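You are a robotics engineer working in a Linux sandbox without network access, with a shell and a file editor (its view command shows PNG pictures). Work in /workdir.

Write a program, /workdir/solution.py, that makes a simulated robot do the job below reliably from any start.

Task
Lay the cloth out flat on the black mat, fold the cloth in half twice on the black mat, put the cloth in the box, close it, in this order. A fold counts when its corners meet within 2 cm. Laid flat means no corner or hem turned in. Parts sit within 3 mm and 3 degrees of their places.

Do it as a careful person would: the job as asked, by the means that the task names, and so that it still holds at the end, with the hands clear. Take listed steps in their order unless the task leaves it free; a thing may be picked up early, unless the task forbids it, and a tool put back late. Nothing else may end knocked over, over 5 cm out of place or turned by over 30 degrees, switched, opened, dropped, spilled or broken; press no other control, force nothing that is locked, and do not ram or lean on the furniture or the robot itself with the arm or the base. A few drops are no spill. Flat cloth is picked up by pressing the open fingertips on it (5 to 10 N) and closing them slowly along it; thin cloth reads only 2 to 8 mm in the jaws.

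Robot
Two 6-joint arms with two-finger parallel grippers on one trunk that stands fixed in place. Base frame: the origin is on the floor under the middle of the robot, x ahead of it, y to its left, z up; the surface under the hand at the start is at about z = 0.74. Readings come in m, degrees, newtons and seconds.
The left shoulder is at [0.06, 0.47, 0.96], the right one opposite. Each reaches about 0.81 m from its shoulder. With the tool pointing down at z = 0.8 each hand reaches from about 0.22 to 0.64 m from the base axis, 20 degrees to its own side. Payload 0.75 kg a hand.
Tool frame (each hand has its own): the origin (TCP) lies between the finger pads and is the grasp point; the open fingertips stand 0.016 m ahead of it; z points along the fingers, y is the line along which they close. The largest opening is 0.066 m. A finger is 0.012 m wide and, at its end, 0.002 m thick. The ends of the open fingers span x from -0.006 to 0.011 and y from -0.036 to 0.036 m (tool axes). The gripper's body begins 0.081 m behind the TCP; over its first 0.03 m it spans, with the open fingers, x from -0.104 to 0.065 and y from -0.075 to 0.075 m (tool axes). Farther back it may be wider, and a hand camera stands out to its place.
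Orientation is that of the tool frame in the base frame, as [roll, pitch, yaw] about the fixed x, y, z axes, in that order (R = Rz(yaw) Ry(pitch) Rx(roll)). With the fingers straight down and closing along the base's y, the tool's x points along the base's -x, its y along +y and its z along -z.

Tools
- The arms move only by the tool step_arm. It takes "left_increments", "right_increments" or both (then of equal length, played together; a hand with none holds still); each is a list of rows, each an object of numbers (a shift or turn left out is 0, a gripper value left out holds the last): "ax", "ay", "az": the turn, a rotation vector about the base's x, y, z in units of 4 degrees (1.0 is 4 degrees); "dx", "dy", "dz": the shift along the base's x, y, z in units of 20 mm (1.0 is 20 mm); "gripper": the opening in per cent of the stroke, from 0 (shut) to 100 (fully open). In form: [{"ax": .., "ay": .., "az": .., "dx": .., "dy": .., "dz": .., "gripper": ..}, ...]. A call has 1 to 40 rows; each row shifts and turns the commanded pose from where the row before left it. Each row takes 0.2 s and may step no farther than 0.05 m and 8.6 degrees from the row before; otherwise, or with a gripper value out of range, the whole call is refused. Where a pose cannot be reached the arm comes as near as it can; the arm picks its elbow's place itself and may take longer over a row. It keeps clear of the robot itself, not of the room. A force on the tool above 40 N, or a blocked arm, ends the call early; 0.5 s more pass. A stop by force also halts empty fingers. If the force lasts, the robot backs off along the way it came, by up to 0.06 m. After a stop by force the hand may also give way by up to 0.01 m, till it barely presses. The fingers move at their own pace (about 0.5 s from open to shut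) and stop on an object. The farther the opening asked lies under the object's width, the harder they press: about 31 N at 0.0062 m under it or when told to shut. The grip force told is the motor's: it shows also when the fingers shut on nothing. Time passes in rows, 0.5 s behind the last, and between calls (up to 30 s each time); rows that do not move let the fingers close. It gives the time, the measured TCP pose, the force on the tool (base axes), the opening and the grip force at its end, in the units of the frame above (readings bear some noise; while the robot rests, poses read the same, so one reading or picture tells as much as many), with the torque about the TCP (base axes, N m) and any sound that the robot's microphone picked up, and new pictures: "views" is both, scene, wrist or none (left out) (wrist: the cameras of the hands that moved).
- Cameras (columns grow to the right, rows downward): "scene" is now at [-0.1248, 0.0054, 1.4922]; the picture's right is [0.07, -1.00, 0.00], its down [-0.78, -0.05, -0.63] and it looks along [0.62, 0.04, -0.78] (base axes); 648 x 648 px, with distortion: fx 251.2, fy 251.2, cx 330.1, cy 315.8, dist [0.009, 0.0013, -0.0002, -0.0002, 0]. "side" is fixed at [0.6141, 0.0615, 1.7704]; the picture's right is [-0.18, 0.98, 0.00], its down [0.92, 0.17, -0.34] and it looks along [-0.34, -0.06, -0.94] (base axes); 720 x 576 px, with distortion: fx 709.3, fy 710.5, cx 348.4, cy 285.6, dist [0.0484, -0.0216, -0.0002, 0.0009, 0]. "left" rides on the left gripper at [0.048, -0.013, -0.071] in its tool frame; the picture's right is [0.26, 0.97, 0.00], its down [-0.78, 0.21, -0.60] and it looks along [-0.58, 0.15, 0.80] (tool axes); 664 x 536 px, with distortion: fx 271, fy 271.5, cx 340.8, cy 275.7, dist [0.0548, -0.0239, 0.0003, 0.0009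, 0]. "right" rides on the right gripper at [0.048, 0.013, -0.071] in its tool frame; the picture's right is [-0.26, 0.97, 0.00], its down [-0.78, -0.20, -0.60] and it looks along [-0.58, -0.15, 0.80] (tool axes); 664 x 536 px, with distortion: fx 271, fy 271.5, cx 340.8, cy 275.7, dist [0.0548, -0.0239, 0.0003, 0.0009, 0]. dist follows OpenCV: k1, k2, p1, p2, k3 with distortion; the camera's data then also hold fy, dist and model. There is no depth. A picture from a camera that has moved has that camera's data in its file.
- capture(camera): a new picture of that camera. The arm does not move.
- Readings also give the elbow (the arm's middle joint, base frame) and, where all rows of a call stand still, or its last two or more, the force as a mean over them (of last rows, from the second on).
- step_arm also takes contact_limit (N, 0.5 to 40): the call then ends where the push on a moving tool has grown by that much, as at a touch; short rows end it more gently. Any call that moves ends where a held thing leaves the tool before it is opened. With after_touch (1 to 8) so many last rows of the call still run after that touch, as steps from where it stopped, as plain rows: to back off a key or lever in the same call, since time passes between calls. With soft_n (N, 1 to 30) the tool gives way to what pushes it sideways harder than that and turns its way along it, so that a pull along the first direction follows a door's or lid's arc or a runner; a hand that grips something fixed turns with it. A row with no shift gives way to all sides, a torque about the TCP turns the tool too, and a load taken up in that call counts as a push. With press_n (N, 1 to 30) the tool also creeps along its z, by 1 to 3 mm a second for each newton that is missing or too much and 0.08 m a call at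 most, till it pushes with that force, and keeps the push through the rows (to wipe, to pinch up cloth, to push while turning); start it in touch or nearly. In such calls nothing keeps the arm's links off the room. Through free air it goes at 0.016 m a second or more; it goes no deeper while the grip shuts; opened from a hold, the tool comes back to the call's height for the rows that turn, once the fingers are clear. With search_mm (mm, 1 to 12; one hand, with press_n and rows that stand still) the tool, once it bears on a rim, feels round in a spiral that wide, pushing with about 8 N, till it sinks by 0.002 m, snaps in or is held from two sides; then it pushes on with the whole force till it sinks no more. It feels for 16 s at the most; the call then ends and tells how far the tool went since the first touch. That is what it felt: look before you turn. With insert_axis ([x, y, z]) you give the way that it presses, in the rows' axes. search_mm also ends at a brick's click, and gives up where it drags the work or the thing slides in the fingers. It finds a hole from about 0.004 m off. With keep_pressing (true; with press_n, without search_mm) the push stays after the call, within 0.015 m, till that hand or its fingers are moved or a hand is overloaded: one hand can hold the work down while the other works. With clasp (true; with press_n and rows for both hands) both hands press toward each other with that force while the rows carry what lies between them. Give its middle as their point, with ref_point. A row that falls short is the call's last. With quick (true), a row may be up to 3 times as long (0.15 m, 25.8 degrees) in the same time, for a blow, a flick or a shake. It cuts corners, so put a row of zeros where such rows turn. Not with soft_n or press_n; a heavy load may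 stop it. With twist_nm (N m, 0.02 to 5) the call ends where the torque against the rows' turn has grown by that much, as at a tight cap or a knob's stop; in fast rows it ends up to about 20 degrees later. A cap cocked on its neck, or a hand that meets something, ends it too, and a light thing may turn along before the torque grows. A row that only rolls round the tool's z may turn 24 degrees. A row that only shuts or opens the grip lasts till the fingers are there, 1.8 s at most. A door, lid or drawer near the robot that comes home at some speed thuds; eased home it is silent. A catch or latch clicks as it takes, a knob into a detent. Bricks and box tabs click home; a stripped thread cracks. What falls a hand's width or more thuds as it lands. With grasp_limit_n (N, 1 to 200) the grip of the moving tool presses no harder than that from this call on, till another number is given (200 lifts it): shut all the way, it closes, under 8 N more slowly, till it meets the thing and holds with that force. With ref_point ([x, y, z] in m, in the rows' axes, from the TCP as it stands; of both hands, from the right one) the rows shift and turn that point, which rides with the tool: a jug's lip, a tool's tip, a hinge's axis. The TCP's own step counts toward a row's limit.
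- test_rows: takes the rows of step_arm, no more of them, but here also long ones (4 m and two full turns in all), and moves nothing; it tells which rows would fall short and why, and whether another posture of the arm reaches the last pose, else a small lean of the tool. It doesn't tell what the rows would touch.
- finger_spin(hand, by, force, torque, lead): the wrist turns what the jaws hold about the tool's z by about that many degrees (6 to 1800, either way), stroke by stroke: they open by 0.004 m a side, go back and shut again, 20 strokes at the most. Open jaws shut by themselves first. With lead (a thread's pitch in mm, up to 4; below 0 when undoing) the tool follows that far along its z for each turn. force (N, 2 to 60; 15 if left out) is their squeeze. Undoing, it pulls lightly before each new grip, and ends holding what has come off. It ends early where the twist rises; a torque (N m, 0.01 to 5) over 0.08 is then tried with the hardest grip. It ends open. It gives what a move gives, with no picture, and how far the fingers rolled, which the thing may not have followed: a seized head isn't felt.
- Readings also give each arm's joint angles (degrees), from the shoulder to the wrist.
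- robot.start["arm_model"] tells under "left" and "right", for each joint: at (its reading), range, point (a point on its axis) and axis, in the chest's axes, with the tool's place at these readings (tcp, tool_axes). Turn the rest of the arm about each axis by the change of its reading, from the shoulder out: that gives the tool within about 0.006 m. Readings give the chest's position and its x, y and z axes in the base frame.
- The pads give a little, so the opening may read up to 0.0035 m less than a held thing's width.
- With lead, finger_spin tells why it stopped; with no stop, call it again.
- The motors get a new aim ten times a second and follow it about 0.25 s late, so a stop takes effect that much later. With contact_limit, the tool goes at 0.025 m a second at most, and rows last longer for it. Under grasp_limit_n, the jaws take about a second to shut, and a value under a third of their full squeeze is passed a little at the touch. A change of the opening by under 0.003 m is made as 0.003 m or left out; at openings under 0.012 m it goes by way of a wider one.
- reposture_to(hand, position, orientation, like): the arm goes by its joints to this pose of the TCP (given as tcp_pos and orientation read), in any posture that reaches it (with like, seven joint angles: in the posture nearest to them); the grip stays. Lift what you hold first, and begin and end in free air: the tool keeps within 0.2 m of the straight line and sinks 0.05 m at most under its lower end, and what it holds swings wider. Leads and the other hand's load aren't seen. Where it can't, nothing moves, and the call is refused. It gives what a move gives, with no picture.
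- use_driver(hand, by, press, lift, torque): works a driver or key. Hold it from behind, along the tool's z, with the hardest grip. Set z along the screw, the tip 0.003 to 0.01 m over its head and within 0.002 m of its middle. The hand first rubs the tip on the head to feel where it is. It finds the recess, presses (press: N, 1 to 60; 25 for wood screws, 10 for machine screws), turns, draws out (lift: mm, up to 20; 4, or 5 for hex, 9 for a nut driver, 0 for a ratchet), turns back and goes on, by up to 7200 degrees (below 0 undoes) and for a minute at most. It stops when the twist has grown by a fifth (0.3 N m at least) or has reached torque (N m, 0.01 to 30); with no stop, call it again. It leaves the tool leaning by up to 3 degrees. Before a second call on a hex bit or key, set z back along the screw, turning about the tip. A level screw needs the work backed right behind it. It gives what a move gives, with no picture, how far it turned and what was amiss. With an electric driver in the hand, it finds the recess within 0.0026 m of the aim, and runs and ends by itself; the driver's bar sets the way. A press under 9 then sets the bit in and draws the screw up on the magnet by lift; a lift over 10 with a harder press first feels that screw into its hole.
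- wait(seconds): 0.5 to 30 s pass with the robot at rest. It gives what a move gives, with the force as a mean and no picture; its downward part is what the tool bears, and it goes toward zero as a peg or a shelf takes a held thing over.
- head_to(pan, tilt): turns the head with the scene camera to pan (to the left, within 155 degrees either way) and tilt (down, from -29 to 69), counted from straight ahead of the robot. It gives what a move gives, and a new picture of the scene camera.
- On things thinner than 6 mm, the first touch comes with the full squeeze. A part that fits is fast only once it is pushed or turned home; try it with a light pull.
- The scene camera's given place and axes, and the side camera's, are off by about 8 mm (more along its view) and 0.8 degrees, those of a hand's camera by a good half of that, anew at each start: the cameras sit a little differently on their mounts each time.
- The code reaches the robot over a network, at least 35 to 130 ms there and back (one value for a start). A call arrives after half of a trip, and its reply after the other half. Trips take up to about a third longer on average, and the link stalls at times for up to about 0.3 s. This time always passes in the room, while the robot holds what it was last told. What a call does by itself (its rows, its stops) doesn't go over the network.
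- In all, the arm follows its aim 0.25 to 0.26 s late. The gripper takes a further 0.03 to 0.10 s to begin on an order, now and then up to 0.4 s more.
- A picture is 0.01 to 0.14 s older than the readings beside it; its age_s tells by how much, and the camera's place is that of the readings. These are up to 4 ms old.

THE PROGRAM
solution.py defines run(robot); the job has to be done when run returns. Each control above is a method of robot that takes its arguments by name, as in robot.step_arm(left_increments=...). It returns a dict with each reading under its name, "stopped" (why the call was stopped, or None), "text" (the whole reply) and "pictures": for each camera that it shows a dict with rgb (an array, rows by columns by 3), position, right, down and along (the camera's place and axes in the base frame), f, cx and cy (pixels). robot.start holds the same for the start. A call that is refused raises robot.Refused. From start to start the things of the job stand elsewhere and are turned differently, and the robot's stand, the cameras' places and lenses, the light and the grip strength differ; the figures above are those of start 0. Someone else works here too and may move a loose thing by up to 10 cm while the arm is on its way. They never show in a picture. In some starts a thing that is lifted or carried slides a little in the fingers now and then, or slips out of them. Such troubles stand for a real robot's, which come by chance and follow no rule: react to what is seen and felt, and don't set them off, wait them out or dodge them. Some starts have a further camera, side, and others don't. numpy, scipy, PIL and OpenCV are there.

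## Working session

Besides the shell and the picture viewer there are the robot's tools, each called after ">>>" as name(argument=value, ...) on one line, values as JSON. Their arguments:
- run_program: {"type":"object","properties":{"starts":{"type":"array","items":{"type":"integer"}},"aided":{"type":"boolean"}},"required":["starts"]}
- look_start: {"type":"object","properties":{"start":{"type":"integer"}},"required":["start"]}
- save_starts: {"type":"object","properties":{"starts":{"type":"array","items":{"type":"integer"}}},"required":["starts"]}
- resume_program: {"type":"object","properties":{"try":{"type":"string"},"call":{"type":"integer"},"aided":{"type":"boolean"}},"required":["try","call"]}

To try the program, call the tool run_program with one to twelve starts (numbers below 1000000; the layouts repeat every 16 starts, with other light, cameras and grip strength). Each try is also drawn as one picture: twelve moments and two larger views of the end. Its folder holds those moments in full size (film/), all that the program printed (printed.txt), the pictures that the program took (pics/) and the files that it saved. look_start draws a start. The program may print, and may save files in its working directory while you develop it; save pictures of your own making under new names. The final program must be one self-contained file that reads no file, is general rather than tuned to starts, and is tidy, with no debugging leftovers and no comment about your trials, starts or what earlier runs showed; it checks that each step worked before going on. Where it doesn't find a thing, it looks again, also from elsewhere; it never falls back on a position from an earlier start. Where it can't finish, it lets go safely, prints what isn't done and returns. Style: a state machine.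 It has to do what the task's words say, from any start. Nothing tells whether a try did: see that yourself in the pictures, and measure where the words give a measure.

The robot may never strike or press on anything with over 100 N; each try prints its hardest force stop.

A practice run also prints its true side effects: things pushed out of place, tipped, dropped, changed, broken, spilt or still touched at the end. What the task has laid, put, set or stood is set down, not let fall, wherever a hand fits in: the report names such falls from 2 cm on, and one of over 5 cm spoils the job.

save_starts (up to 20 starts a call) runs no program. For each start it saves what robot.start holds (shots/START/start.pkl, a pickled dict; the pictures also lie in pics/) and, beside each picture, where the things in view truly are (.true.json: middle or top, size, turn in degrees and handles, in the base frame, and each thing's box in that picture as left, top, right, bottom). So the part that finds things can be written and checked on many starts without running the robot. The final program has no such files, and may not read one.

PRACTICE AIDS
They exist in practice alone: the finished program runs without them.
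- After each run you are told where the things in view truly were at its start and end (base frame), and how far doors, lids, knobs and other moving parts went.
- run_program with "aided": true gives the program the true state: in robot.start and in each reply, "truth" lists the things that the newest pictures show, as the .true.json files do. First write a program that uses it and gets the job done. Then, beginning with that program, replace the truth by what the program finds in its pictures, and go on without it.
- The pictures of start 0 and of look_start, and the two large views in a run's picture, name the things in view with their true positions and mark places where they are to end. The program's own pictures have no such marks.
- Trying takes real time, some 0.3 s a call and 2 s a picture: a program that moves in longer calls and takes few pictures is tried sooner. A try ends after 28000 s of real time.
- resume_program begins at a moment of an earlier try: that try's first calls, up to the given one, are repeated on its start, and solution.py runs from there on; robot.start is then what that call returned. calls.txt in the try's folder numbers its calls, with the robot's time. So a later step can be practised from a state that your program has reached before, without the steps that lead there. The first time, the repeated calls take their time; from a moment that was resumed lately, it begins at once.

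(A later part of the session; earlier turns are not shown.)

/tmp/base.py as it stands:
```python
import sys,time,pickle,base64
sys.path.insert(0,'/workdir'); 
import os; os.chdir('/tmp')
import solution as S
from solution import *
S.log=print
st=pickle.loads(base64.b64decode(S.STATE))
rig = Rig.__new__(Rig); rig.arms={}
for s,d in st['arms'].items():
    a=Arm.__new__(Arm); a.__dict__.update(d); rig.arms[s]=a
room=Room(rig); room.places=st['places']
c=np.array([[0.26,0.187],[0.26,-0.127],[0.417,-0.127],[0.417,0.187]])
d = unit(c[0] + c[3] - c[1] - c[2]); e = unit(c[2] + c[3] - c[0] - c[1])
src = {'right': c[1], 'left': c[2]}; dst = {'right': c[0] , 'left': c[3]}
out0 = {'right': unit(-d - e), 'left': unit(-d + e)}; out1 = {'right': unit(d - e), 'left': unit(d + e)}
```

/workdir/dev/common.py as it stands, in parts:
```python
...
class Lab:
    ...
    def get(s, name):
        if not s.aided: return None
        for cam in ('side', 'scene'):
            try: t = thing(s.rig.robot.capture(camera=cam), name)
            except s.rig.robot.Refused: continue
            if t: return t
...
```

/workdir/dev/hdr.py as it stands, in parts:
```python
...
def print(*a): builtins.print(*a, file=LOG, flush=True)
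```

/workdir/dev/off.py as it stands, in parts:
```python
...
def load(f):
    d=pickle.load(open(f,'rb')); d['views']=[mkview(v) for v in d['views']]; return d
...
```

```bash
cd /workdir; cat dev/base.py dev/common.py dev/devhdr.py dev/e37.py dev/mk.sh dev/mkm.sh dev/res
```

```text
def setup(robot, resume=False):
    global JOB, rig, room, L, E, H, S, M, F, EXTRA
    if resume: rig, room, EXTRA = load_state(robot)
    else: rig = Rig(robot); room = Room(rig)
    JOB = L = Lab(rig, room)
    E = Eyes(rig, room); H = Hands(rig, room); S = Spreader(rig, room, E, H); M = Mover(rig, room, E); F = Folder(rig, room, H)

def clear():
    for _ in range(5):
        if square(room.places['lid'], BOX_HALF)[:, 1].max() < -0.30: break
        M.move_lid('right', [np.array([0.36, -0.47, 90.0 * k]) for k in range(4)]); rig.park(); E.watch(rig.look('scene'))
    for _ in range(4):
        if square(room.places['box'], BOX_HALF)[:, 1].min() > 0.225: break
        M.slide_box(np.array([0.41, 0.39])); rig.park(); E.watch(rig.look('scene'))
    log('CLEARED', room.places, L.get('box lid'), L.get('cloth box'))

import traceback
def guard(f, *a):
    try: return f(*a)
    except Trouble as e:
        log('TROUBLE', f.__name__, e); H.let_go(SIDES)

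def look(text):
    L.text = text; o = E.cloth(); sq = Square(o); return o, sq

def spread4(text):
    oc = L.oc; k = np.argsort(oc[:, 2]); m = oc[:, :2].mean(0)
    log('RESULT', text, 'max %.0f' % (1000 * max(norm(a - b) for a in oc for b in oc)), ' '.join('c%d(%.0f,%.0f,%.0f)' % (i, *(1000 * (oc[i, :2] - m)), 1000 * (oc[i, 2] - TABLE)) for i in range(4)), 'top', L.t and L.t['top_z'], 'open', L.t and L.t['lies_open'])

def save_state(rig, room, tag='state', extra=None):
    arms = {}
    for s, a in rig.arms.items():
        d = dict(a.__dict__); d['lens'] = {k: v for k, v in a.lens.items() if k != 'rgb'}; arms[s] = d
    pickle.dump(dict(arms=arms, scene=rig.scene_error, places=room.places, extra=extra, t=rig.reply['time']), open(tag + '.pkl', 'wb'))
    log('SAVED', tag, 'time', rig.reply['time'])

def load_state(robot):
    import base64
    global WHICH
    WHICH = min(STATES, key=lambda k: abs(STATES[k][0] - robot.start['time'])); log('STATE', WHICH, robot.start['time'])
    st = pickle.loads(base64.b64decode(STATES[WHICH][1]))
    rig = Rig.__new__(Rig); rig.robot = robot; rig.arms = {}; rig.scene_error = st['scene']; rig.stopped = ''
    for s, d in st['arms'].items():
        a = Arm.__new__(Arm); a.__dict__.update(d); rig.arms[s] = a
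    rig.take(robot.wait(seconds=0.5))
    for a in rig.arms.values(): a.rebase()
    room = Room(rig); room.places = st['places']
    return rig, room, st['extra']

def topview(view, centre, half=0.06, px=400, z=0.742):
    g = np.stack(np.meshgrid(np.linspace(half, -half, px), np.linspace(half, -half, px), indexing='ij'), -1).reshape(-1, 2) + np.asarray(centre)[:2]
    v, seen = sample(view, view.rgb, np.c_[g, np.full(len(g), z)])
    return (v * seen[:, None]).reshape(px, px, 3)[..., ::-1].astype(np.uint8).copy()

SHOTS = []
def shot(im, text=''):
    im = im.copy(); cv2.putText(im, text, (4, 18), 0, 0.6, (0, 0, 255), 2); SHOTS.append(im); cv2.imwrite('shot%02d.png' % len(SHOTS), im)
def mosaic(views,c,half=0.21,px=420,z=0.743):
    g=np.stack(np.meshgrid(np.linspace(half,-half,px),np.linspace(half,-half,px),indexing='ij'),-1).reshape(-1,2)+c
    P=np.c_[g,np.full(len(g),z)]; best=np.full(len(g),1e9); out=np.zeros((len(g),3))
    for v in views:
        im=balanced(v); val,seen=sample(v,im,P); gain=2.9/np.median(im[yellowness(v)>0.3][:,0]) if (yellowness(v)>0.3).sum()>50 else 1
        cost=np.linalg.norm(P[:,:2]-v.C[:2],axis=1)+(5 if v.name=='scene' else 0); cost[~seen]=1e9
        k=cost<best; out[k]=val[k]*gain; best[k]=cost[k]
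    return np.clip(out*72,0,255).reshape(px,px,3)[...,::-1].astype(np.uint8).copy(), lambda p:(int((half-(p[1]-c[1]))/(2*half)*px),int((half-(p[0]-c[0]))/(2*half)*px))

class Lab:
    def __init__(s, rig, room):
        s.rig, s.room = rig, room; s.n = 0; s.t = None; s.oc = np.zeros((4, 3)); s.text = ''
        s.aided = 'truth' in rig.robot.start
    def get(s, name):
        if not s.aided: return None
        for cam in ('side', 'scene'):
            try: t = thing(s.rig.robot.capture(camera=cam), name)
            except s.rig.robot.Refused: continue
            if t: return t
    def truth(s, text=''):
        t = s.t = s.get('cloth')
        if not t: return
        s.oc = oc = np.array(t['own_corners'])
        log('TRUTH', text, 't=%.0f' % s.rig.reply['time'], 'open', t['lies_open'], 'top', t['top_z'], 'sides', [round(1000 * norm(oc[i] - oc[i - 1])) for i in range(4)], 'max', round(1000 * max(norm(a - b) for a in oc for b in oc)), t['own_corners'])
        return oc
    def dump(s, views, tag='snap', **more):
        s.n += 1
        pickle.dump(dict(views=[{k: v for k, v in w.__dict__.items() if k not in ('relative', 'yellow')} for w in views], truth=s.t, places=s.room.places, text=s.text, **more), open('%s%02d.pkl' % (tag, s.n), 'wb'))
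    def record(s, o):
        s.truth('look %d %s' % (s.n + 1, s.text)); s.dump(o.views)
        lo, hi = o.points.min(0), o.points.max(0)
        im, s.px = mosaic(o.views, (lo + hi) / 2, max(0.14, (hi - lo).max() / 2 + 0.03), 480)
        if s.t:
            for i, p in enumerate(s.oc): cv2.circle(im, s.px(p), 2, (0, 0, 255), -1); cv2.putText(im, str(i), (s.px(p)[0] + 4 + 9 * (i % 2), s.px(p)[1] + 12 * (i // 2)), 0, 0.45, (255, 255, 255), 1)
        shot(im, '%d %s %.2f' % (s.n, s.text, s.t['lies_open'] if s.t else -1)); s.last = len(SHOTS)
    def mark(s, points, colour=(0, 255, 0)):
        im = SHOTS[s.last - 1]
        for p in points: cv2.circle(im, s.px(p), 9, colour, 2)
        cv2.imwrite('shot%02d.png' % s.last, im)
    def label(s, p):
        d = np.linalg.norm(s.oc[:, :2] - p, axis=1); return 'c%d/%dmm' % (d.argmin(), 1000 * d.min())
    def chosen(s, tips, grips):
        log('CHOSEN', [(k, s.label(t.point), round(t.doubt, 1)) for k, t in tips.items()], [(round(g.closing), round(lean_of(g.pose)), round(g.cost)) for g in grips]); s.mark([t.point for t in tips.values()])
    def hung(s, span):
        log('SPAN', round(span, 3), [s.rig.arms[k].opening for k in SIDES])
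    def side_shot(s, text):
        shot(s.rig.look('scene').rgb[130:430, 190:490, ::-1].repeat(2, 0).repeat(2, 1), text)
    def close_up(s, side, text):
        a = s.rig.arms[side]; v = s.rig.look(side); u = v.project(tip_of((a.p, a.R)))[0].astype(int)
        shot(cv2.resize(v.rgb[u[1] - 150:u[1] + 150, u[0] - 150:u[0] + 150, ::-1], None, fx=1.6, fy=1.6), text)

def _tips(s, text, routes):
    s.truth(text + ' ' + str({k: tip_of(s.rig.arms[k].pose_at(s.rig.arms[k].q)).round(4).tolist() for k in routes}))
    for k in routes: s.close_up(k, text)
Lab.tips = _tips
def corner_report(o, sq, text):
    if not JOB.t: return
    rows = []
    for k in range(4):
        i = int(np.linalg.norm(JOB.oc[:, :2] - sq.corners[k], axis=1).argmin()); d = sq.corners[k] - JOB.oc[i, :2]
        rows.append('k%d=c%d in%.0f lat%.0f z%.0f b%.0f' % (k, i, 1000 * d @ sq.outward[k], 1000 * d @ across(sq.outward[k]), 1000 * (JOB.oc[i, 2] - TABLE), 1000 * sq.blunt[k]))
    log('CORNERS', text, ' | '.join(rows))
    ims = [mosaic(o.views, p - u * 0.025, 0.05, 240)[0] for p, u in zip(sq.corners, sq.outward)]
    shot(np.vstack([np.hstack([ims[3], ims[2]]), np.hstack([ims[0], ims[1]])]), text)

import pickle, builtins, time as _time
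np.set_printoptions(precision=4, suppress=True, linewidth=170)
LOG = open("log.txt", "w")
def log(*a): builtins.print(*a, file=LOG, flush=True)
def thing(r, n):
    t = [t for t in r.get('truth', []) if t['name'] == n]
    return t[0] if t else None
import sys
TRACE = open("trace.txt", "w")
def trace_call(rig, rows):
    f = sys._getframe(2); names = []
    while f and f.f_code.co_name != 'run' and len(names) < 6: names.append(f.f_code.co_name); f = f.f_back
    builtins.print('%.1f' % rig.reply['time'], len(next(iter(rows.values()))), '<'.join(names), *['%s %s o%.4f f%s' % (k[0], tip_of((a.p, a.R)).round(3), a.opening, a.force.round()) for k, a in rig.arms.items() if k + '_increments' in rows], rig.stopped or '', file=TRACE, flush=True)
import traceback
def guard(f, *a):
    try: return f(*a)
    except Trouble as e:
        log('TROUBLE', f.__name__, e); H.let_go(SIDES)

def look(text):
    L.text = text; o = E.cloth(); sq = Square(o); return o, sq

def cloth_part(rnd):
    for it in range(7):
        o, sq = look('%.0f/%.0f' % (S.INSET * 1000, S.OPENING * 1000))
        if sq.share > 0.88 and sq.sides.min() > 0.29: break
        if it == 6: return
        guard(S.step, o)
    save_state(rig, room, 'sq', S.held); corner_report(o, sq, 'laid')
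    S.TUCK = rnd.choice([0.001, 0.005, 0.009]); log('TUCK', S.TUCK)
    def true_state(k):
        i = int(np.linalg.norm(L.oc[:, :2] - sq.corners[k], axis=1).argmin()); return norm(sq.corners[k] - L.oc[i, :2]), L.oc[i, 2] - TABLE
    for rnd_ in range(2):
        did = False
        for pair in ((0, 1), (2, 3)):
            ks = [k for k in pair if true_state(k)[0] > 0.008 and true_state(k)[1] < 0.0025]
            if ks: guard(S.untuck, sq, ks); did = True
        if did: o, sq = look('untucked'); corner_report(o, sq, 'untucked')
        did = False
        for pair in ((0, 1), (2, 3)):
            ks = [k for k in pair if true_state(k)[0] > 0.008 and true_state(k)[1] >= 0.0025]
            if ks: guard(S.comb, sq, ks); did = True
        if did: o, sq = look('combed'); corner_report(o, sq, 'combed')
    save_state(rig, room, 'flat')
    if not guard(F.once, sq): return
    o, sq = look('fold1'); save_state(rig, room, 'f1')
    F.SECOND = rnd.choice([0.036, 0.052]); log('SECOND', F.SECOND)
    if sq.share > 0.62 or not guard(F.twice, o, sq): return
    o, sq = look('fold2'); save_state(rig, room, 'f2')
    guard(F.herd, sq); o, sq = look('herded')
    E.find('box', 'left'); guard(F.stow, sq); L.truth('stowed')
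    v = E.views_from({'left': E.viewpoint('left', at_height(room.places['box'], TABLE), 0.33)}); L.dump(v); shot(topview(v[0], room.places['box'], 0.16, 480, 0.75), 'box')

def run(robot):
    setup(robot); E.survey(); rnd = np.random.default_rng(int(abs(robot.start['left_tcp_pos'][0]) * 1e4)); home = room.places['box'].copy()
    S.INSET, S.OPENING = [(0.018, 0.05), (0.010, 0.044), (0.004, 0.040)][rnd.integers(3)]; log('STYLE', S.INSET, S.OPENING)
    clear()
    try: cloth_part(rnd)
    except Exception: log(traceback.format_exc()); H.let_go(SIDES)
    rig.park(); save_state(rig, room, 'stowed')
    try:
        if norm(home[:2] - room.places['box'][:2]) > 0.02: M.slide_box(home[:2])
        M.move_lid('right', [np.array([0.305, -0.06, y]) for y in (90.0, -90.0)])
        M.close_box()
    except Exception: log(traceback.format_exc()); H.let_go(SIDES)
    rig.park(); log('END', L.get('box lid'), L.get('cloth box')); L.truth('end')
#!/bin/bash
cd /workdir; cat src/[a-y]_*.py dev/devhdr.py dev/common.py "$@" > solution.py; python3 -m py_compile solution.py && echo built
#!/bin/bash
# mkm.sh "RUN:TAG RUN:TAG" files...
cd /workdir; list=$1; shift
python3 - <<P
import base64,pickle,re
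S={}
for it in "$list".split():
    run,tag=it.split(':'); b=open('runs/%s/%s.pkl'%(run,tag),'rb').read(); t=pickle.loads(b)['t']; S[it]=(t,base64.b64encode(b).decode())
    print(it,[l.split()[0] for l in open('runs/%s/calls.txt'%run) if re.search(r'\b%s\b'%re.escape('%.1f'%t),l[:60])])
open('dev/_state.py','w').write('STATES=%r\n'%S)
P
dev/mk.sh dev/_state.py "$@"
#!/bin/bash
cd /workdir; for r in "$@"; do for d in runs/${r}_*; do echo "== $d"; grep -vE "^TRUTH look|^STATE|^SAVED" $d/log.txt | cut -c1-${W:-250}; done; done
```

```bash
cd /workdir; for d in runs/059_*; do echo "== $d"; grep -E "^CORNERS|^TROUBLE|^STYLE" $d/log.txt | cut -c1-200 | head -4; grep -E "^TRUTH look" $d/log.txt | awk '{for(i=1;i<=NF;i++) if($i=="open") printf "%s ", $(i+1)} END{print ""}'; done; cat runs/073_start13/printed.txt | head -20; ls runs/073_start13
```

```text
== runs/059_start0
STYLE 0.01 0.044
CORNERS laid k0=c2 in8 lat-1 z1 b7 | k1=c1 in14 lat0 z1 b14 | k2=c0 in3 lat2 z1 b8 | k3=c3 in1 lat4 z5 b2
CORNERS untucked k0=c2 in2 lat-2 z1 b1 | k1=c1 in16 lat1 z8 b17 | k2=c0 in3 lat3 z1 b8 | k3=c3 in1 lat3 z5 b2
CORNERS combed k0=c2 in2 lat-1 z1 b2 | k1=c1 in12 lat4 z2 b11 | k2=c0 in4 lat1 z1 b9 | k3=c3 in1 lat5 z5 b3
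0.21 0.49 0.49 0.49 0.78 0.78 1.0 0.99 1.0 0.99 1.0 0.49 0.28 0.27 
== runs/059_start1
STYLE 0.004 0.04
0.2 0.46 0.48 0.48 0.49 0.75 0.77 
== runs/059_start10
STYLE 0.004 0.04
CORNERS laid k0=c3 in3 lat-0 z10 b6 | k1=c2 in1 lat-1 z1 b5 | k2=c1 in-6 lat-18 z1 b1 | k3=c0 in-4 lat6 z2 b1
CORNERS untucked k0=c3 in5 lat-2 z10 b6 | k1=c2 in1 lat-1 z1 b5 | k2=c1 in-7 lat-15 z4 b1 | k3=c0 in-4 lat5 z2 b2
CORNERS combed k0=c3 in4 lat-2 z10 b6 | k1=c2 in1 lat-1 z1 b5 | k2=c1 in-10 lat-18 z1 b2 | k3=c0 in-5 lat6 z2 b2
0.19 0.21 0.51 0.92 0.95 0.95 0.95 0.96 0.51 0.27 0.26 
== runs/059_start12
STYLE 0.004 0.04
0.19 0.21 0.22 0.22 0.36 0.36 0.58 
== runs/059_start13
STYLE 0.004 0.04
CORNERS laid k0=c3 in2 lat-12 z1 b7 | k1=c2 in-5 lat-1 z1 b9 | k2=c1 in1 lat8 z8 b3 | k3=c0 in7 lat3 z10 b2
CORNERS untucked k0=c3 in0 lat-10 z1 b5 | k1=c2 in-5 lat-1 z1 b9 | k2=c1 in1 lat7 z8 b4 | k3=c0 in6 lat3 z10 b3
CORNERS untucked k0=c3 in-0 lat-8 z1 b4 | k1=c2 in-6 lat-2 z1 b8 | k2=c1 in1 lat10 z8 b2 | k3=c0 in7 lat3 z10 b2
0.21 0.7 0.72 1.0 1.0 1.0 1.0 0.51 
== runs/059_start24
STYLE 0.004 0.04
CORNERS laid k0=c2 in-7 lat-14 z16 b1 | k1=c1 in6 lat-3 z4 b5 | k2=c0 in3 lat2 z10 b3 | k3=c3 in5 lat-1 z1 b9
CORNERS combed k0=c2 in-10 lat-13 z4 b2 | k1=c1 in6 lat-3 z4 b5 | k2=c0 in3 lat2 z10 b2 | k3=c3 in6 lat-1 z1 b10
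CORNERS combed k0=c2 in-12 lat-13 z6 b4 | k1=c1 in6 lat-3 z4 b5 | k2=c0 in3 lat2 z10 b2 | k3=c3 in6 lat-0 z1 b10
0.2 0.2 0.47 0.97 0.97 0.97 0.49 
== runs/059_start3
STYLE 0.01 0.044
CORNERS laid k0=c3 in7 lat3 z14 b7 | k1=c0 in2 lat5 z13 b5 | k2=c1 in3 lat7 z8 b3 | k3=c2 in16 lat-1 z19 b6
CORNERS combed k0=c3 in6 lat2 z14 b6 | k1=c0 in-0 lat5 z11 b3 | k2=c1 in0 lat3 z7 b0 | k3=c2 in8 lat2 z14 b1
CORNERS combed k0=c3 in5 lat3 z14 b6 | k1=c0 in-4 lat6 z8 b1 | k2=c1 in1 lat6 z7 b1 | k3=c2 in10 lat0 z13 b1
0.22 0.72 1.0 0.97 0.94 0.51 
== runs/059_start4
STYLE 0.004 0.04
CORNERS laid k0=c3 in1 lat5 z1 b2 | k1=c0 in6 lat3 z3 b9 | k2=c1 in8 lat3 z1 b8 | k3=c2 in8 lat6 z14 b1
CORNERS untucked k0=c3 in2 lat3 z1 b1 | k1=c0 in6 lat3 z3 b9 | k2=c1 in10 lat4 z1 b9 | k3=c2 in8 lat5 z14 b1
CORNERS combed k0=c3 in1 lat4 z1 b1 | k1=c0 in6 lat3 z3 b10 | k2=c1 in9 lat3 z1 b9 | k3=c2 in3 lat6 z8 b1
0.18 0.2 0.83 0.98 0.98 0.98 0.98 0.98 0.48 
== runs/059_start5
STYLE 0.018 0.05
CORNERS laid k0=c0 in-0 lat1 z2 b8 | k1=c1 in25 lat1 z1 b19 | k2=c2 in12 lat-10 z8 b13 | k3=c3 in12 lat-2 z1 b9
CORNERS untucked k0=c0 in-0 lat1 z3 b9 | k1=c1 in35 lat-3 z1 b28 | k2=c2 in11 lat-10 z8 b13 | k3=c3 in12 lat-1 z2 b7
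CORNERS combed k0=c0 in1 lat2 z2 b10 | k1=c1 in31 lat2 z1 b24 | k2=c2 in14 lat-12 z1 b8 | k3=c3 in13 lat1 z2 b8
0.25 0.67 0.85 0.95 0.94 0.93 0.94 0.94 0.51 0.28 0.28 
== runs/059_start6
STYLE 0.01 0.044
0.19 0.19 0.2 0.8 0.84 0.85 0.86 
== runs/059_start7
STYLE 0.004 0.04
CORNERS laid k0=c3 in5 lat3 z1 b8 | k1=c0 in1 lat3 z1 b3 | k2=c1 in13 lat2 z1 b9 | k3=c2 in3 lat-0 z1 b3
CORNERS untucked k0=c3 in5 lat3 z1 b9 | k1=c0 in1 lat3 z1 b3 | k2=c1 in15 lat1 z5 b12 | k3=c2 in2 lat-0 z1 b3
CORNERS combed k0=c3 in5 lat3 z1 b9 | k1=c0 in-1 lat2 z1 b1 | k2=c1 in15 lat-2 z4 b11 | k3=c2 in2 lat4 z1 b3
0.22 0.86 0.88 0.89 0.9 0.9 1.0 0.99 1.0 1.0 0.5 
== runs/059_start9
STYLE 0.004 0.04
CORNERS laid k0=c1 in18 lat1 z1 b10 | k1=c2 in7 lat0 z1 b5 | k2=c3 in8 lat-13 z19 b4 | k3=c0 in1 lat13 z18 b6
CORNERS untucked k0=c1 in18 lat1 z1 b11 | k1=c2 in6 lat-2 z1 b4 | k2=c3 in12 lat-13 z19 b7 | k3=c0 in2 lat12 z18 b5
CORNERS combed k0=c1 in19 lat-1 z1 b11 | k1=c2 in5 lat-2 z1 b3 | k2=c3 in6 lat-17 z17 b4 | k3=c0 in-1 lat8 z10 b4
0.2 0.22 0.22 0.47 0.51 0.95 0.95 0.96 0.96 0.96 0.49 0.26 0.26 
calls.txt
f2.pkl
film
film.png
log.txt
pics
printed.txt
shot01.png
shot02.png
shot03.png
shot04.png
shot05.png
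shot06.png
shot07.png
shot08.png
shot09.png
shot10.png
shot11.png
snap01.pkl
snap02.pkl
solution.py
trace.txt
```

```bash
cd /workdir; cat runs/073_start13/log.txt | cut -c1-220; python3 - <<'P'
import json,glob
for s in range(16):
    f=sorted(glob.glob('shots/%d/pics/*scene.true.json'%s))
    if not f: print(s,'none'); continue
    t=json.load(open(f[0]))
    t=t if isinstance(t,list) else t.get('things',t)
    print(s,[(x['name'],[round(v,3) for v in (x.get('centre') or x.get('middle') or x.get('top'))[:2]],x.get('yaw')) for x in t if x['name'] in('cloth','cloth box','box lid')])
P
```

```text
STATE 059_start13:f1 381.0
TRUTH look 1 fold1 t=390 open 0.51 top 0.755 sides [7, 314, 5, 312] max 316 [[0.292, 0.131, 0.741], [0.296, -0.183, 0.741], [0.291, -0.185, 0.742], [0.286, 0.127, 0.742]]
SQUARE [313. 165. 304. 157.] skew 5 share 0.508 ragged 6 blunt [ 5. 15.  4.  4.]
  miss [0.0966 0.1213]
mat [-5.9  0.1  2.4] 0.0518 [ 3.3 -4.5 14.4]
upper [14.5 -1.6  4.8] 0.0522 [ 1.1  3.  14.8]
shoved [34.8 -3.2  5. ] 0.0522 [-3.4  8.9  7.2]
TRUTH shoved t=414 open 0.5 top 0.757 sides [15, 314, 2, 303] max 316 [[0.292, 0.131, 0.741], [0.296, -0.183, 0.741], [0.295, -0.185, 0.742], [0.284, 0.118, 0.742]]
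  miss [-2.6218 -1.8704]
  miss [ 1.0205 -0.6367]
on lower [ 5.  -0.6  3.7] 0.0518 [ 5.  -3.9 15.6]
   STOP t=430 stopped in row 2 (left hand): the held thing left the tool; the commanded pose is now the measured one
half [3.1 1.3 2.8] 0.0263 [ 1.7   1.21 14.78]
shut [1.9 2.6 2.9] 0.003 [ 2.7 -1.6  7.4]
held [ 2.   4.4 18.8] 0.0026 [ 1.  -4.  -3.9]
TRUTH held t=438 open 0.48 top 0.775 sides [6, 279, 10, 284] max 289 [[0.279, 0.114, 0.741], [0.284, -0.165, 0.741], [0.286, -0.175, 0.741], [0.276, 0.109, 0.742]]
leans 18.00000000000001 6.000000000000026 90.24036238770844 [[0.0204 0.0223]]
  PINCH {'right': (0.0037, 6)}
PINCH [0.0026, 0.0037] [-4.9  3.6]
TRUTH held t=453 open 0.44 top 0.779 sides [5, 271, 8, 274] max 278 [[0.282, 0.106, 0.741], [0.295, -0.165, 0.741], [0.301, -0.171, 0.741], [0.283, 0.102, 0.743]]
TRUTH hang [[0.293, 0.099, 0.92], [0.44, 0.098, 0.92]] t=459 open 0.06 top 0.933 sides [13, 5, 8, 13] max 15 [[0.29, 0.091, 0.775], [0.285, 0.089, 0.774], [0.287, 0.085, 0.781], [0.288, 0.097, 0.786]]
TRUTH laid [([0.294, -0.098, 0.753], 0.0026), ([0.441, -0.097, 0.756], 0.0037)] t=467 open 0.23 top 0.772 sides [6, 4, 4, 5] max 6 [[0.286, 0.035, 0.745], [0.284, 0.032, 0.744], [0.288, 0.032, 0.742], [0.286, 0.029, 0.74
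TRUTH look 2 fold2 t=478 open 0.25 top 0.762 sides [6, 4, 4, 5] max 6 [[0.286, 0.035, 0.745], [0.284, 0.032, 0.744], [0.288, 0.032, 0.742], [0.287, 0.029, 0.746]]
SQUARE [161. 153. 158. 163.] skew 8 share 0.258 ragged 3 blunt [ 6. 12.  1.  4.]
RESULT fold2 max 6 c0(-0,3,5) c1(-2,0,4) c2(2,0,2) c3(1,-3,6) top 0.762 open 0.25
SAVED f2 time 478.1
0 [('cloth', [0.454, 0.008], None), ('cloth box', [0.416, 0.294], -4.0), ('box lid', [0.383, -0.254], 94.0)]
1 [('cloth', [0.428, 0.006], None), ('cloth box', [0.466, 0.338], 126.0), ('box lid', [0.364, -0.271], 175.0)]
2 [('cloth', [0.479, -0.072], None), ('cloth box', [0.41, 0.277], -42.0), ('box lid', [0.352, -0.35], -7.0)]
3 [('cloth', [0.488, -0.063], None), ('cloth box', [0.421, 0.308], -88.0), ('box lid', [0.482, -0.359], -97.0)]
4 [('cloth', [0.455, -0.025], None), ('cloth box', [0.463, 0.39], -78.0), ('box lid', [0.455, -0.331], 24.0)]
5 [('cloth', [0.526, 0.017], None), ('cloth box', [0.509, 0.263], 47.0), ('box lid', [0.595, -0.219], -91.0)]
6 [('cloth', [0.406, -0.037], None), ('cloth box', [0.395, 0.281], 45.0), ('box lid', [0.475, -0.324], -81.0)]
7 [('cloth', [0.44, -0.002], None), ('cloth box', [0.452, 0.231], 157.0), ('box lid', [0.443, -0.403], -180.0)]
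8 [('cloth', [0.515, 0.004], None), ('cloth box', [0.467, 0.376], -169.0), ('box lid', [0.484, -0.312], 31.0)]
9 [('cloth', [0.506, -0.022], None), ('cloth box', [0.535, 0.232], -21.0), ('box lid', [0.549, -0.302], 18.0)]
10 [('cloth', [0.473, 0.01], None), ('cloth box', [0.569, 0.252], 179.0), ('box lid', [0.537, -0.27], 130.0)]
11 [('cloth', [0.476, -0.015], None), ('cloth box', [0.379, 0.293], 126.0), ('box lid', [0.376, -0.417], 22.0)]
12 [('cloth', [0.523, 0.007], None), ('cloth box', [0.458, 0.263], 119.0), ('box lid', [0.53, -0.327], 142.0)]
13 [('cloth', [0.499, -0.037], None), ('cloth box', [0.517, 0.269], -167.0), ('box lid', [0.633, -0.274], 101.0)]
14 [('cloth', [0.495, -0.039], None), ('cloth box', [0.548, 0.22], -100.0), ('box lid', [0.342, -0.361], -68.0)]
15 [('cloth', [0.48, -0.114], None), ('cloth box', [0.533, 0.288], -71.0), ('box lid', [0.378, -0.357], -40.0)]
```

```bash
cd /workdir; for s in 3 7 13 24 4; do echo "== $s"; grep -E "^FIND|GRASP|^WATCH|^CLEARED|OVER|SEAT|^END|Trouble|SAVED stowed|STOP" runs/059_start$s/log.txt | sed -E "s/'(size|top|box|handles|name|top_z)': (\[[^]]*\]|[^,]*),//g" | cut -c1-260; done
```

```text
== 3
FIND lid right [ 0.4855 -0.3568 83.5141] 131
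  GRASP right 0.008 [ 0.1068 -1.1534 -1.3668]
WATCH lid [ 0.4855 -0.3568 83.5141] [ 0.414 -0.39  85.   ]
FIND lid right [ 0.4159 -0.3885 84.6333] 144
  GRASP right 0.0175 [ 0.9513 -0.5893  0.5342]
FIND box left [0.4193 0.3122 2.2109] 114
  GRASP left 0.0028 [-0.3392 -0.0239 -0.6356]
CLEARED {'lid': array([ 0.36, -0.47, 90.  ]),  0.39  , 2.2109])} { 'centre': [0.356, -0.465, 0.759],  'yaw': -91.0, 'tilt': 0, 'foot_top_z': [0.74, 0.779]} { 'centre': [0.412, 0.382, 0.77],  'yaw': -88.0, 'tilt': 0, 'foot_top_z': [0.74, 0.8]}
   STOP t=210 stopped in row 2 (left hand): the held thing left the tool; the commanded pose is now the measured one
   STOP t=364 row 2 (row 2: the arm would meet the other arm; short by 0.02 m and 0.0 degrees)
SAVED stowed time 375.8
FIND box left [0.4095 0.3865 2.0782] 127
  GRASP left 0.0028 [ 0.3065 -0.731  -0.7694]
FIND lid right [ 0.3603 -0.4635 88.9453] 133
  GRASP right 0.0175 [-0.2097 -0.1932 -1.1488]
FIND box left [0.4166 0.3168 2.2879] 117
FIND lid left [ 0.304  -0.0579 89.7653] 125
  GRASP left 0.0175 [-0.1908 -0.3164 -2.026 ]
   STOP t=446 stopped in row 6 (left hand): the held thing left the tool; the commanded pose is now the measured one
  OVER [ 1.699  -0.7157 17.7671] [-0.2483 -0.2139 -0.0867] 0.0095 { 'centre': [0.302, -0.061, 0.762],  'yaw': -90.0, 'tilt': 1, 'foot_top_z': [0.74, 0.783]} { 'centre': [0.419, 0.313, 0.77],  'yaw': -88.0, 'tilt': 0, 'foot_top_z': [0.74, 0.8]}
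  SEAT [-2.8576  0.774  -1.7821] [-0.1117  0.0716 -0.0602] [ 1.3 -0.1  2.5] { 'centre': [0.302, -0.061, 0.762],  'yaw': -90.0, 'tilt': 1, 'foot_top_z': [0.74, 0.783]} { 'centre': [0.419, 0.313, 0.77],  'yaw': -88.0, 'tilt': 0, 'foot_top_z': [0.74, 0.8]}
END { 'centre': [0.302, -0.061, 0.762],  'yaw': -90.0, 'tilt': 1, 'foot_top_z': [0.74, 0.783]} { 'centre': [0.419, 0.313, 0.77],  'yaw': -88.0, 'tilt': 0, 'foot_top_z': [0.74, 0.8]}
== 7
FIND lid right [ 0.4446 -0.4042  0.2535] 125
  GRASP right 0.0173 [-1.105  -0.4347 -1.4997]
FIND box left [ 0.4538  0.2295 66.9902] 102
  GRASP left 0.0026 [ 0.1299  1.0812 -1.2411]
CLEARED {'lid': array([ 0.36, -0.47,  0.  ]),   0.39  , 66.9902])} { 'centre': [0.359, -0.47, 0.759],  'yaw': 180.0, 'tilt': 0, 'foot_top_z': [0.74, 0.779]} { 'centre': [0.406, 0.384, 0.77],  'yaw': 157.0, 'tilt': 0, 'foot_top_z': [0.74, 0.8]}
   STOP t=118 stopped in row 2 (left hand): the held thing left the tool; the commanded pose is now the measured one
   STOP t=179 stopped in row 4 (left hand): the held thing left the tool; the commanded pose is now the measured one
   STOP t=205 stopped in row 3 (left hand): the held thing left the tool; the commanded pose is now the measured one
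   STOP t=241 stopped in row 4 (left hand): the held thing left the tool; the commanded pose is now the measured one
   STOP t=268 stopped in row 3 (right hand): the held thing left the tool; the commanded pose is now the measured one
   STOP t=409 stopped in row 2 (right hand): the held thing left the tool; the commanded pose is now the measured one
   STOP t=455 row 2 (row 2: the arm would meet the other arm; short by 0.018 m and 0.0 degrees)
   STOP t=456 row 1 (row 1: the arm would meet the other arm; short by 0.008 m and 1.0 degrees)
    raise Trouble("an arm fell short of its way")
<run_path>.Trouble: an arm fell short of its way
    raise Trouble("an arm fell short of its way")
<run_path>.Trouble: an arm fell short of its way
SAVED stowed time 463.6
FIND box left [ 0.4085  0.383  66.7082] 109
  GRASP left 0.0026 [-1.1195  0.2926 -0.6966]
FIND lid right [ 0.3601 -0.471  -0.3028] 130
  GRASP right 0.0173 [ 0.2374  0.8269 -0.725 ]
FIND box left [ 0.4528  0.2363 68.0807] 107
FIND lid left [  0.303   -0.0627 -90.367 ] 114
END { 'centre': [0.302, -0.061, 0.761],  'yaw': 90.0, 'tilt': 1, 'foot_top_z': [0.74, 0.783]} { 'centre': [0.451, 0.238, 0.77],  'yaw': 158.0, 'tilt': 0, 'foot_top_z': [0.74, 0.8]}
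== 13
FIND lid right [ 0.6388 -0.2747 11.1089] 120
FIND lid right [  0.5646  -0.2988 100.5572] 128
  GRASP right 0.0174 [ 0.2205 -0.1266  0.0752]
FIND box left [ 0.5245  0.2752 13.3059] 93
  GRASP left 0.0026 [ 1.2848  0.5008 -0.1317]
CLEARED {'lid': array([ 0.36, -0.47, 90.  ]),   0.39  , 13.3059])} { 'centre': [0.353, -0.469, 0.759],  'yaw': 89.0, 'tilt': 0, 'foot_top_z': [0.74, 0.779]} { 'centre': [0.401, 0.377, 0.77],  'yaw': -167.0, 'tilt': 0, 'foot_top_z': [0.74, 0.8]}
   STOP t=198 stopped in row 4 (right hand): the held thing left the tool; the commanded pose is now the measured one
   STOP t=226 stopped in row 4 (left hand): the held thing left the tool; the commanded pose is now the measured one
   STOP t=353 stopped in row 4 (left hand): the held thing left the tool; the commanded pose is now the measured one
   STOP t=400 row 1 (row 1: the arm would meet the other arm; short by 0.004 m and 0.0 degrees)
SAVED stowed time 407.6
FIND box left [ 0.4081  0.3839 13.3639] 100
  GRASP left 0.0026 [ 0.1114  1.0478 -0.2758]
FIND lid right [ 0.3587 -0.4702 89.3391] 120
  GRASP right 0.0078 [-1.1175 -0.5012 -1.1668]
FIND box left [ 0.5223  0.2773 13.6096] 96
FIND lid left [ 0.3152 -0.4236 92.3202] 21
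FIND lid left [ 0.3244 -0.4232 92.7484] 17
FIND lid left [ 0.3255 -0.4229 92.3539] 20
    raise Trouble("the %s cannot be made out" % kind)
<run_path>.Trouble: the lid cannot be made out
END { 'centre': [0.296, -0.43, 0.759],  'yaw': 89.0, 'tilt': 0, 'foot_top_z': [0.74, 0.779]} { 'centre': [0.515, 0.271, 0.77],  'yaw': -167.0, 'tilt': 0, 'foot_top_z': [0.74, 0.8]}
== 24
FIND lid right [ 0.4825 -0.3115 30.597 ] 130
  GRASP right 0.0174 [ 0.388   0.8488 -0.694 ]
CLEARED {'lid': array([ 0.36, -0.47, -0.  ]),   0.3777, 10.6287])} { 'centre': [0.36, -0.47, 0.759],  'yaw': 0.0, 'tilt': 0, 'foot_top_z': [0.74, 0.779]} { 'centre': [0.467, 0.376, 0.77],  'yaw': -169.0, 'tilt': 0, 'foot_top_z': [0.74, 0.8]}
   STOP t=110 stopped in row 4 (right hand): the held thing left the tool; the commanded pose is now the measured one
   STOP t=308 stopped in row 3 (left hand): the held thing left the tool; the commanded pose is now the measured one
   STOP t=364 stopped in row 4 (left hand): the held thing left the tool; the commanded pose is now the measured one
   STOP t=377 stopped in row 4 (left hand): the held thing left the tool; the commanded pose is now the measured one
   STOP t=400 stopped in row 4 (left hand): the held thing left the tool; the commanded pose is now the measured one
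SAVED stowed time 412.5
FIND lid right [ 0.3591 -0.4699 -0.0059] 123
  GRASP right 0.0081 [-0.4774 -0.2556 -0.2544]
FIND box left [ 0.4639  0.3776 10.562 ] 112
    raise Trouble("the %s cannot be made out" % kind)
<run_path>.Trouble: the lid cannot be made out
END { 'centre': [0.293, -0.522, 0.759],  'yaw': 0.0, 'tilt': 0, 'foot_top_z': [0.74, 0.779]} { 'centre': [0.467, 0.376, 0.77],  'yaw': -169.0, 'tilt': 0, 'foot_top_z': [0.74, 0.8]}
== 4
FIND lid right [ 0.4576 -0.3283 24.6601] 122
  GRASP right 0.0075 [-1.0704  0.5251 -1.735 ]
WATCH lid [ 0.4576 -0.3283 24.6601] [ 0.48  -0.408 25.   ]
FIND lid right [ 0.4811 -0.4092 24.7181] 124
  GRASP right 0.0175 [ 0.3034 -0.0905  0.2806]
CLEARED {'lid': array([ 0.36, -0.47, -0.  ]),   0.3944, 12.4752])} { 'centre': [0.356, -0.472, 0.759],  'yaw': 0.0, 'tilt': 0, 'foot_top_z': [0.74, 0.779]} { 'centre': [0.463, 0.39, 0.77],  'yaw': -78.0, 'tilt': 0, 'foot_top_z': [0.74, 0.8]}
   STOP t=119 stopped in row 3 (right hand): the held thing left the tool; the commanded pose is now the measured one
   STOP t=206 stopped in row 2 (right hand): the held thing left the tool; the commanded pose is now the measured one
   STOP t=343 stopped in row 2 (right hand): the held thing left the tool; the commanded pose is now the measured one
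   STOP t=405 stopped in row 2 (left hand): the held thing left the tool; the commanded pose is now the measured one
SAVED stowed time 434.3
FIND lid right [ 0.3595 -0.4707 -0.0063] 130
  GRASP right 0.0173 [-1.1093 -0.3583 -1.0018]
FIND box left [ 0.4589  0.3945 12.5073] 114
FIND lid left [  0.3049  -0.0607 -90.1428] 122
  GRASP left 0.0173 [ 3.3702 -4.0693  6.3459]
  OVER [-0.0757 -0.0654 15.8713] [-0.1879  0.1567  0.1325] 0.0173 { 'centre': [0.466, 0.391, 0.831],  'yaw': -77.0, 'tilt': 1, 'foot_top_z': [0.809, 0.852]} { 'centre': [0.463, 0.39, 0.77],  'yaw': -78.0, 'tilt': 0, 'foot_top_z': [0.74, 0.8]}
  SEAT [ 0.4783 -0.1175  1.035 ] [-0.1473 -0.7452  0.1351] [-0.3  0.5  4. ] { 'centre': [0.468, 0.391, 0.816],  'yaw': -77.0, 'tilt': 2, 'foot_top_z': [0.793, 0.839]} { 'centre': [0.464, 0.39, 0.77],  'yaw': -78.0, 'tilt': 0, 'foot_top_z': [0.74, 0.8]}
END { 'centre': [0.468, 0.391, 0.815],  'yaw': -77.0, 'tilt': 2, 'foot_top_z': [0.791, 0.839]} { 'centre': [0.464, 0.39, 0.77],  'yaw': -78.0, 'tilt': 0, 'foot_top_z': [0.74, 0.8]}
```

```bash
cd /workdir; for d in runs/059_*; do echo "== $d"; grep -A1 -E "^TRUTH look" $d/log.txt | grep -vE "^--" | paste - - | sed -E 's/\[\[.*\]\]//' | awk '{o=0; for(i=1;i<=NF;i++) if($i=="open") o=$(i+1); if (o>0.87 || $4 ~ /fold|herd/) print}' | sed -E 's/TRUTH look //; s/t=[0-9]+ //; s/ +/ /g' | grep -vE "untucked|combed" | cut -c1-190; done
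```

```text
== runs/059_start0
7 10/44 open 1.0 top 0.752 sides [306, 305, 301, 309] max 434 	SQUARE [317. 318. 311. 312.] skew 1 share 1.004 ragged 2 blunt [ 7. 14. 8. 2.]
12 fold1 open 0.49 top 0.754 sides [315, 9, 309, 6] max 318 	SQUARE [321. 159. 306. 162.] skew 9 share 0.514 ragged 4 blunt [ 5. 15. 2. 1.]
13 fold2 open 0.28 top 0.781 sides [19, 62, 62, 27] max 81 	SQUARE [159. 168. 165. 204.] skew 26 share 0.288 ragged 18 blunt [ 8. 9. 11. 33.]
14 herded open 0.27 top 0.781 sides [16, 61, 64, 15] max 76 	SQUARE [149. 168. 172. 198.] skew 48 share 0.268 ragged 33 blunt [ 1. 10. 11. 46.]
== runs/059_start1
== runs/059_start10
4 4/40 open 0.92 top 0.767 sides [298, 290, 308, 311] max 437 	SQUARE [313. 295. 298. 290.] skew 19 share 0.922 ragged 13 blunt [6. 7. 3. 4.]
5 4/40 open 0.95 top 0.764 sides [305, 294, 310, 314] max 441 	SQUARE [317. 293. 304. 300.] skew 18 share 0.954 ragged 14 blunt [6. 5. 1. 1.]
9 fold1 open 0.51 top 0.758 sides [24, 309, 22, 313] max 321 	SQUARE [322. 170. 297. 158.] skew 0 share 0.520 ragged 8 blunt [11. 21. 2. 1.]
10 fold2 open 0.27 top 0.772 sides [55, 45, 27, 38] max 71 	SQUARE [152. 184. 159. 174.] skew 18 share 0.284 ragged 2 blunt [5. 5. 2. 5.]
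11 herded open 0.26 top 0.772 sides [48, 38, 28, 39] max 64 	SQUARE [145. 186. 163. 166.] skew 4 share 0.276 ragged 3 blunt [2. 7. 2. 7.]
== runs/059_start12
== runs/059_start13
4 4/40 open 1.0 top 0.753 sides [315, 309, 314, 306] max 440 	SQUARE [311. 318. 311. 310.] skew 2 share 1.000 ragged 3 blunt [7. 9. 3. 2.]
8 fold1 open 0.51 top 0.755 sides [7, 314, 5, 312] max 316 	SQUARE [315. 164. 304. 158.] skew 3 share 0.508 ragged 7 blunt [ 7. 14. 4. 4.]
== runs/059_start24
4 4/40 open 0.97 top 0.756 sides [310, 312, 308, 310] max 441 	SQUARE [315. 322. 314. 299.] skew 11 share 0.998 ragged 14 blunt [1. 5. 3. 9.]
7 fold1 open 0.49 top 0.774 sides [315, 7, 311, 7] max 317 	SQUARE [324. 148. 303. 164.] skew 15 share 0.503 ragged 16 blunt [12. 15. 1. 1.]
== runs/059_start3
3 10/44 open 1.0 top 0.759 sides [307, 312, 309, 299] max 437 	SQUARE [314. 317. 317. 318.] skew 0 share 1.021 ragged 2 blunt [7. 5. 3. 6.]
6 fold1 open 0.51 top 0.761 sides [313, 24, 315, 16] max 317 	SQUARE [318. 154. 318. 160.] skew 3 share 0.515 ragged 7 blunt [ 9. 7. 10. 0.]
== runs/059_start4
4 4/40 open 0.98 top 0.754 sides [313, 307, 294, 310] max 437 	SQUARE [316. 317. 307. 315.] skew 14 share 1.010 ragged 4 blunt [2. 9. 8. 1.]
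9 fold1 open 0.48 top 0.78 sides [313, 23, 300, 5] max 314 	SQUARE [321. 124. 302. 174.] skew 14 share 0.495 ragged 41 blunt [11. 14. 1. 4.]
== runs/059_start5
4 18/50 open 0.95 top 0.766 sides [310, 286, 283, 290] max 438 	SQUARE [302. 300. 313. 320.] skew 26 share 0.946 ragged 26 blunt [ 8. 19. 13. 9.]
9 fold1 open 0.51 top 0.759 sides [31, 296, 41, 306] max 329 	SQUARE [331. 158. 304. 167.] skew 3 share 0.522 ragged 6 blunt [24. 12. 2. 1.]
10 fold2 open 0.28 top 0.775 sides [66, 59, 80, 51] max 85 	SQUARE [149. 158. 155. 210.] skew 20 share 0.277 ragged 4 blunt [26. 1. 2. 10.]
11 herded open 0.28 top 0.775 sides [66, 60, 80, 48] max 85 	SQUARE [146. 165. 155. 211.] skew 23 share 0.279 ragged 8 blunt [25. 3. 3. 13.]
== runs/059_start6
== runs/059_start7
3 4/40 open 0.88 top 0.769 sides [196, 312, 313, 308] max 422 	SQUARE [201. 327. 328. 319.] skew 72 share 0.884 ragged 40 blunt [10. 1. 15. 7.]
4 4/40 open 0.89 top 0.76 sides [200, 303, 304, 309] max 428 	SQUARE [213. 338. 333. 314.] skew 78 share 0.904 ragged 30 blunt [ 6. 1. 24. 8.]
5 4/40 open 0.9 top 0.76 sides [202, 303, 304, 306] max 430 	SQUARE [240. 327. 331. 312.] skew 65 share 0.904 ragged 9 blunt [ 7. 5. 20. 10.]
6 4/40 open 0.9 top 0.76 sides [209, 300, 299, 307] max 427 	SQUARE [243. 328. 322. 317.] skew 73 share 0.913 ragged 10 blunt [14. 3. 20. 6.]
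7 4/40 open 1.0 top 0.75 sides [311, 309, 301, 308] max 443 	SQUARE [315. 318. 311. 316.] skew 1 share 1.013 ragged 2 blunt [8. 3. 9. 3.]
11 fold1 open 0.5 top 0.76 sides [311, 21, 305, 36] max 315 	SQUARE [336. 133. 299. 185.] skew 4 share 0.521 ragged 23 blunt [25. 16. 1. 1.]
== runs/059_start9
6 4/40 open 0.95 top 0.759 sides [288, 296, 294, 307] max 435 	SQUARE [310. 307. 313. 300.] skew 15 share 0.968 ragged 6 blunt [10. 5. 4. 6.]
11 fold1 open 0.49 top 0.763 sides [312, 24, 314, 32] max 331 	SQUARE [339. 149. 299. 163.] skew 16 share 0.507 ragged 14 blunt [18. 25. 1. 3.]
12 fold2 open 0.26 top 0.779 sides [29, 34, 24, 52] max 58 	SQUARE [152. 178. 142. 177.] skew 16 share 0.261 ragged 3 blunt [ 8. 10. 5. 9.]
13 herded open 0.26 top 0.779 sides [29, 37, 23, 49] max 59 	SQUARE [150. 177. 144. 176.] skew 19 share 0.259 ragged 3 blunt [6. 9. 4. 9.]
```

```bash
cd /workdir; cat dev/off.py; cat dev/sh4.py; for s in 0 5 9 10; do grep -E "^TRUTH (over|stowed|end)" runs/059_start$s/log.txt | cut -c1-250; ls runs/059_start$s/shot* | tail -1; done; python3 - <<'P'
import cv2,glob,numpy as np
ims=[cv2.imread(sorted(glob.glob('runs/059_start%d/shot*.png'%s))[-1]) for s in (0,5,9,10)]
cv2.imwrite('view/m.png',np.hstack([cv2.resize(i,(400,400)) for i in ims]))
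P
```

```text
import sys,glob,os,pickle,io,builtins
src=''.join(open(f).read() for f in sorted(glob.glob('/workdir/src/[a-y]_*.py')))
exec(src)
np.set_printoptions(precision=4, suppress=True, linewidth=170)
log=print
def mkview(d):
    v=View.__new__(View); v.__dict__.update(d); return v
def load(f):
    d=pickle.load(open(f,'rb')); d['views']=[mkview(v) for v in d['views']]; return d
def thing(r, n):
    t = [t for t in r.get('truth', []) if t['name'] == n]
    return t[0] if t else None
def state(f):
    st=pickle.load(open(f,'rb')); rig=Rig.__new__(Rig); rig.arms={}; rig.scene_error=st['scene']; rig.stopped=None
    for s,d in st['arms'].items():
        a=Arm.__new__(Arm); a.__dict__.update(d); rig.arms[s]=a
    room=Room(rig); room.places=st['places']; return rig,room
_c=open('/workdir/dev/common.py').read()
exec(_c[_c.index('def topview'):_c.index('SHOTS = []')]); exec(_c[_c.index('def mosaic'):_c.index('class Lab')])
def grid(ims,cols,out='/workdir/view/m.png'):
    ims=list(ims)
    while len(ims)%cols: ims.append(np.zeros_like(ims[0]))
    cv2.imwrite(out,np.vstack([np.hstack(ims[i:i+cols]) for i in range(0,len(ims),cols)]))
"""sh4.py W PATTERN RUNPREFIX... : mosaics of the snaps whose text matches, one row per start"""
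import sys,re
sys.path.insert(0,'/workdir/dev')
exec(open('/workdir/dev/off.py').read())
W=int(sys.argv[1]); pat=sys.argv[2]; rows=[]
for r in sys.argv[3:]:
    for d in sorted(glob.glob('/workdir/runs/%s*'%r),key=lambda d:int(d.split('start')[1])):
        I=[]
        for f in sorted(glob.glob(d+'/snap*.pkl')):
            s=load(f)
            if not re.search(pat,s['text']) or not s['truth'] or len(s['views'])<2: continue
            oc=np.array(s['truth']['own_corners']); c=np.array(s['truth']['centre'][:2])
            im,px=mosaic(s['views'],c,float(os.environ.get('H',0.2)),W)
            for i,p in enumerate(oc): cv2.circle(im,px(p),2,(0,0,255),-1); cv2.putText(im,str(i),(px(p)[0]+4+9*(i%2),px(p)[1]+12*(i//2)),0,0.45,(255,255,255),1)
            cv2.putText(im,d.split('start')[1]+' '+f[-6:-4]+' '+s['text'],(3,14),0,0.5,(255,255,255),1); I.append(im)
        rows+=I
grid(rows,int(os.environ.get('C',5))); print(len(rows))
TRUTH over 0.0036 t=659 open 0.12 top 0.994 sides [16, 225, 239, 7] max 239 [[0.457, 0.339, 0.967], [0.418, 0.319, 0.746], [0.45, 0.351, 0.981], [0.447, 0.348, 0.976]]
TRUTH stowed t=668 open 0.22 top 0.807 sides [21, 126, 144, 12] max 144 [[0.346, 0.441, 0.746], [0.412, 0.334, 0.745], [0.336, 0.456, 0.752], [0.328, 0.451, 0.745]]
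TRUTH end t=761 open 0.22 top 0.799 sides [20, 126, 143, 11] max 144 [[0.346, 0.353, 0.746], [0.412, 0.246, 0.745], [0.337, 0.368, 0.752], [0.329, 0.364, 0.745]]
runs/059_start0/shot33.png
TRUTH over 0.0013 t=601 open 0.3 top 0.976 sides [233, 202, 161, 228] max 280 [[0.509, 0.34, 0.753], [0.498, 0.138, 0.761], [0.387, 0.253, 0.741], [0.406, 0.312, 0.96]]
TRUTH stowed t=610 open 0.43 top 0.826 sides [158, 204, 165, 189] max 322 [[0.517, 0.342, 0.747], [0.494, 0.14, 0.762], [0.38, 0.259, 0.752], [0.399, 0.447, 0.747]]
TRUTH end t=649 open 0.43 top 0.826 sides [158, 204, 165, 189] max 322 [[0.517, 0.342, 0.747], [0.494, 0.14, 0.762], [0.38, 0.259, 0.752], [0.399, 0.447, 0.747]]
runs/059_start5/shot34.png
TRUTH over 0.0021 t=585 open 0.23 top 0.982 sides [234, 220, 110, 185] max 316 [[0.433, 0.333, 0.966], [0.433, 0.209, 0.784], [0.422, 0.106, 0.747], [0.363, 0.281, 0.749]]
TRUTH stowed t=594 open 0.3 top 0.811 sides [183, 261, 110, 194] max 363 [[0.378, 0.465, 0.748], [0.429, 0.211, 0.781], [0.442, 0.108, 0.744], [0.359, 0.283, 0.756]]
TRUTH end t=610 open 0.3 top 0.811 sides [183, 261, 110, 194] max 363 [[0.378, 0.465, 0.748], [0.429, 0.211, 0.781], [0.442, 0.108, 0.744], [0.359, 0.283, 0.756]]
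runs/059_start9/shot32.png
TRUTH over 0.0022 t=533 open 0.19 top 0.993 sides [230, 254, 134, 133] max 322 [[0.444, 0.345, 0.978], [0.511, 0.252, 0.751], [0.466, 0.126, 0.743], [0.427, 0.251, 0.769]]
TRUTH stowed t=547 open 0.32 top 0.821 sides [211, 259, 134, 148] max 354 [[0.342, 0.457, 0.753], [0.499, 0.252, 0.773], [0.467, 0.126, 0.741], [0.411, 0.259, 0.772]]
TRUTH end t=561 open 0.32 top 0.821 sides [211, 259, 134, 148] max 354 [[0.342, 0.457, 0.753], [0.499, 0.252, 0.773], [0.467, 0.126, 0.741], [0.411, 0.259, 0.772]]
runs/059_start10/shot23.png
```

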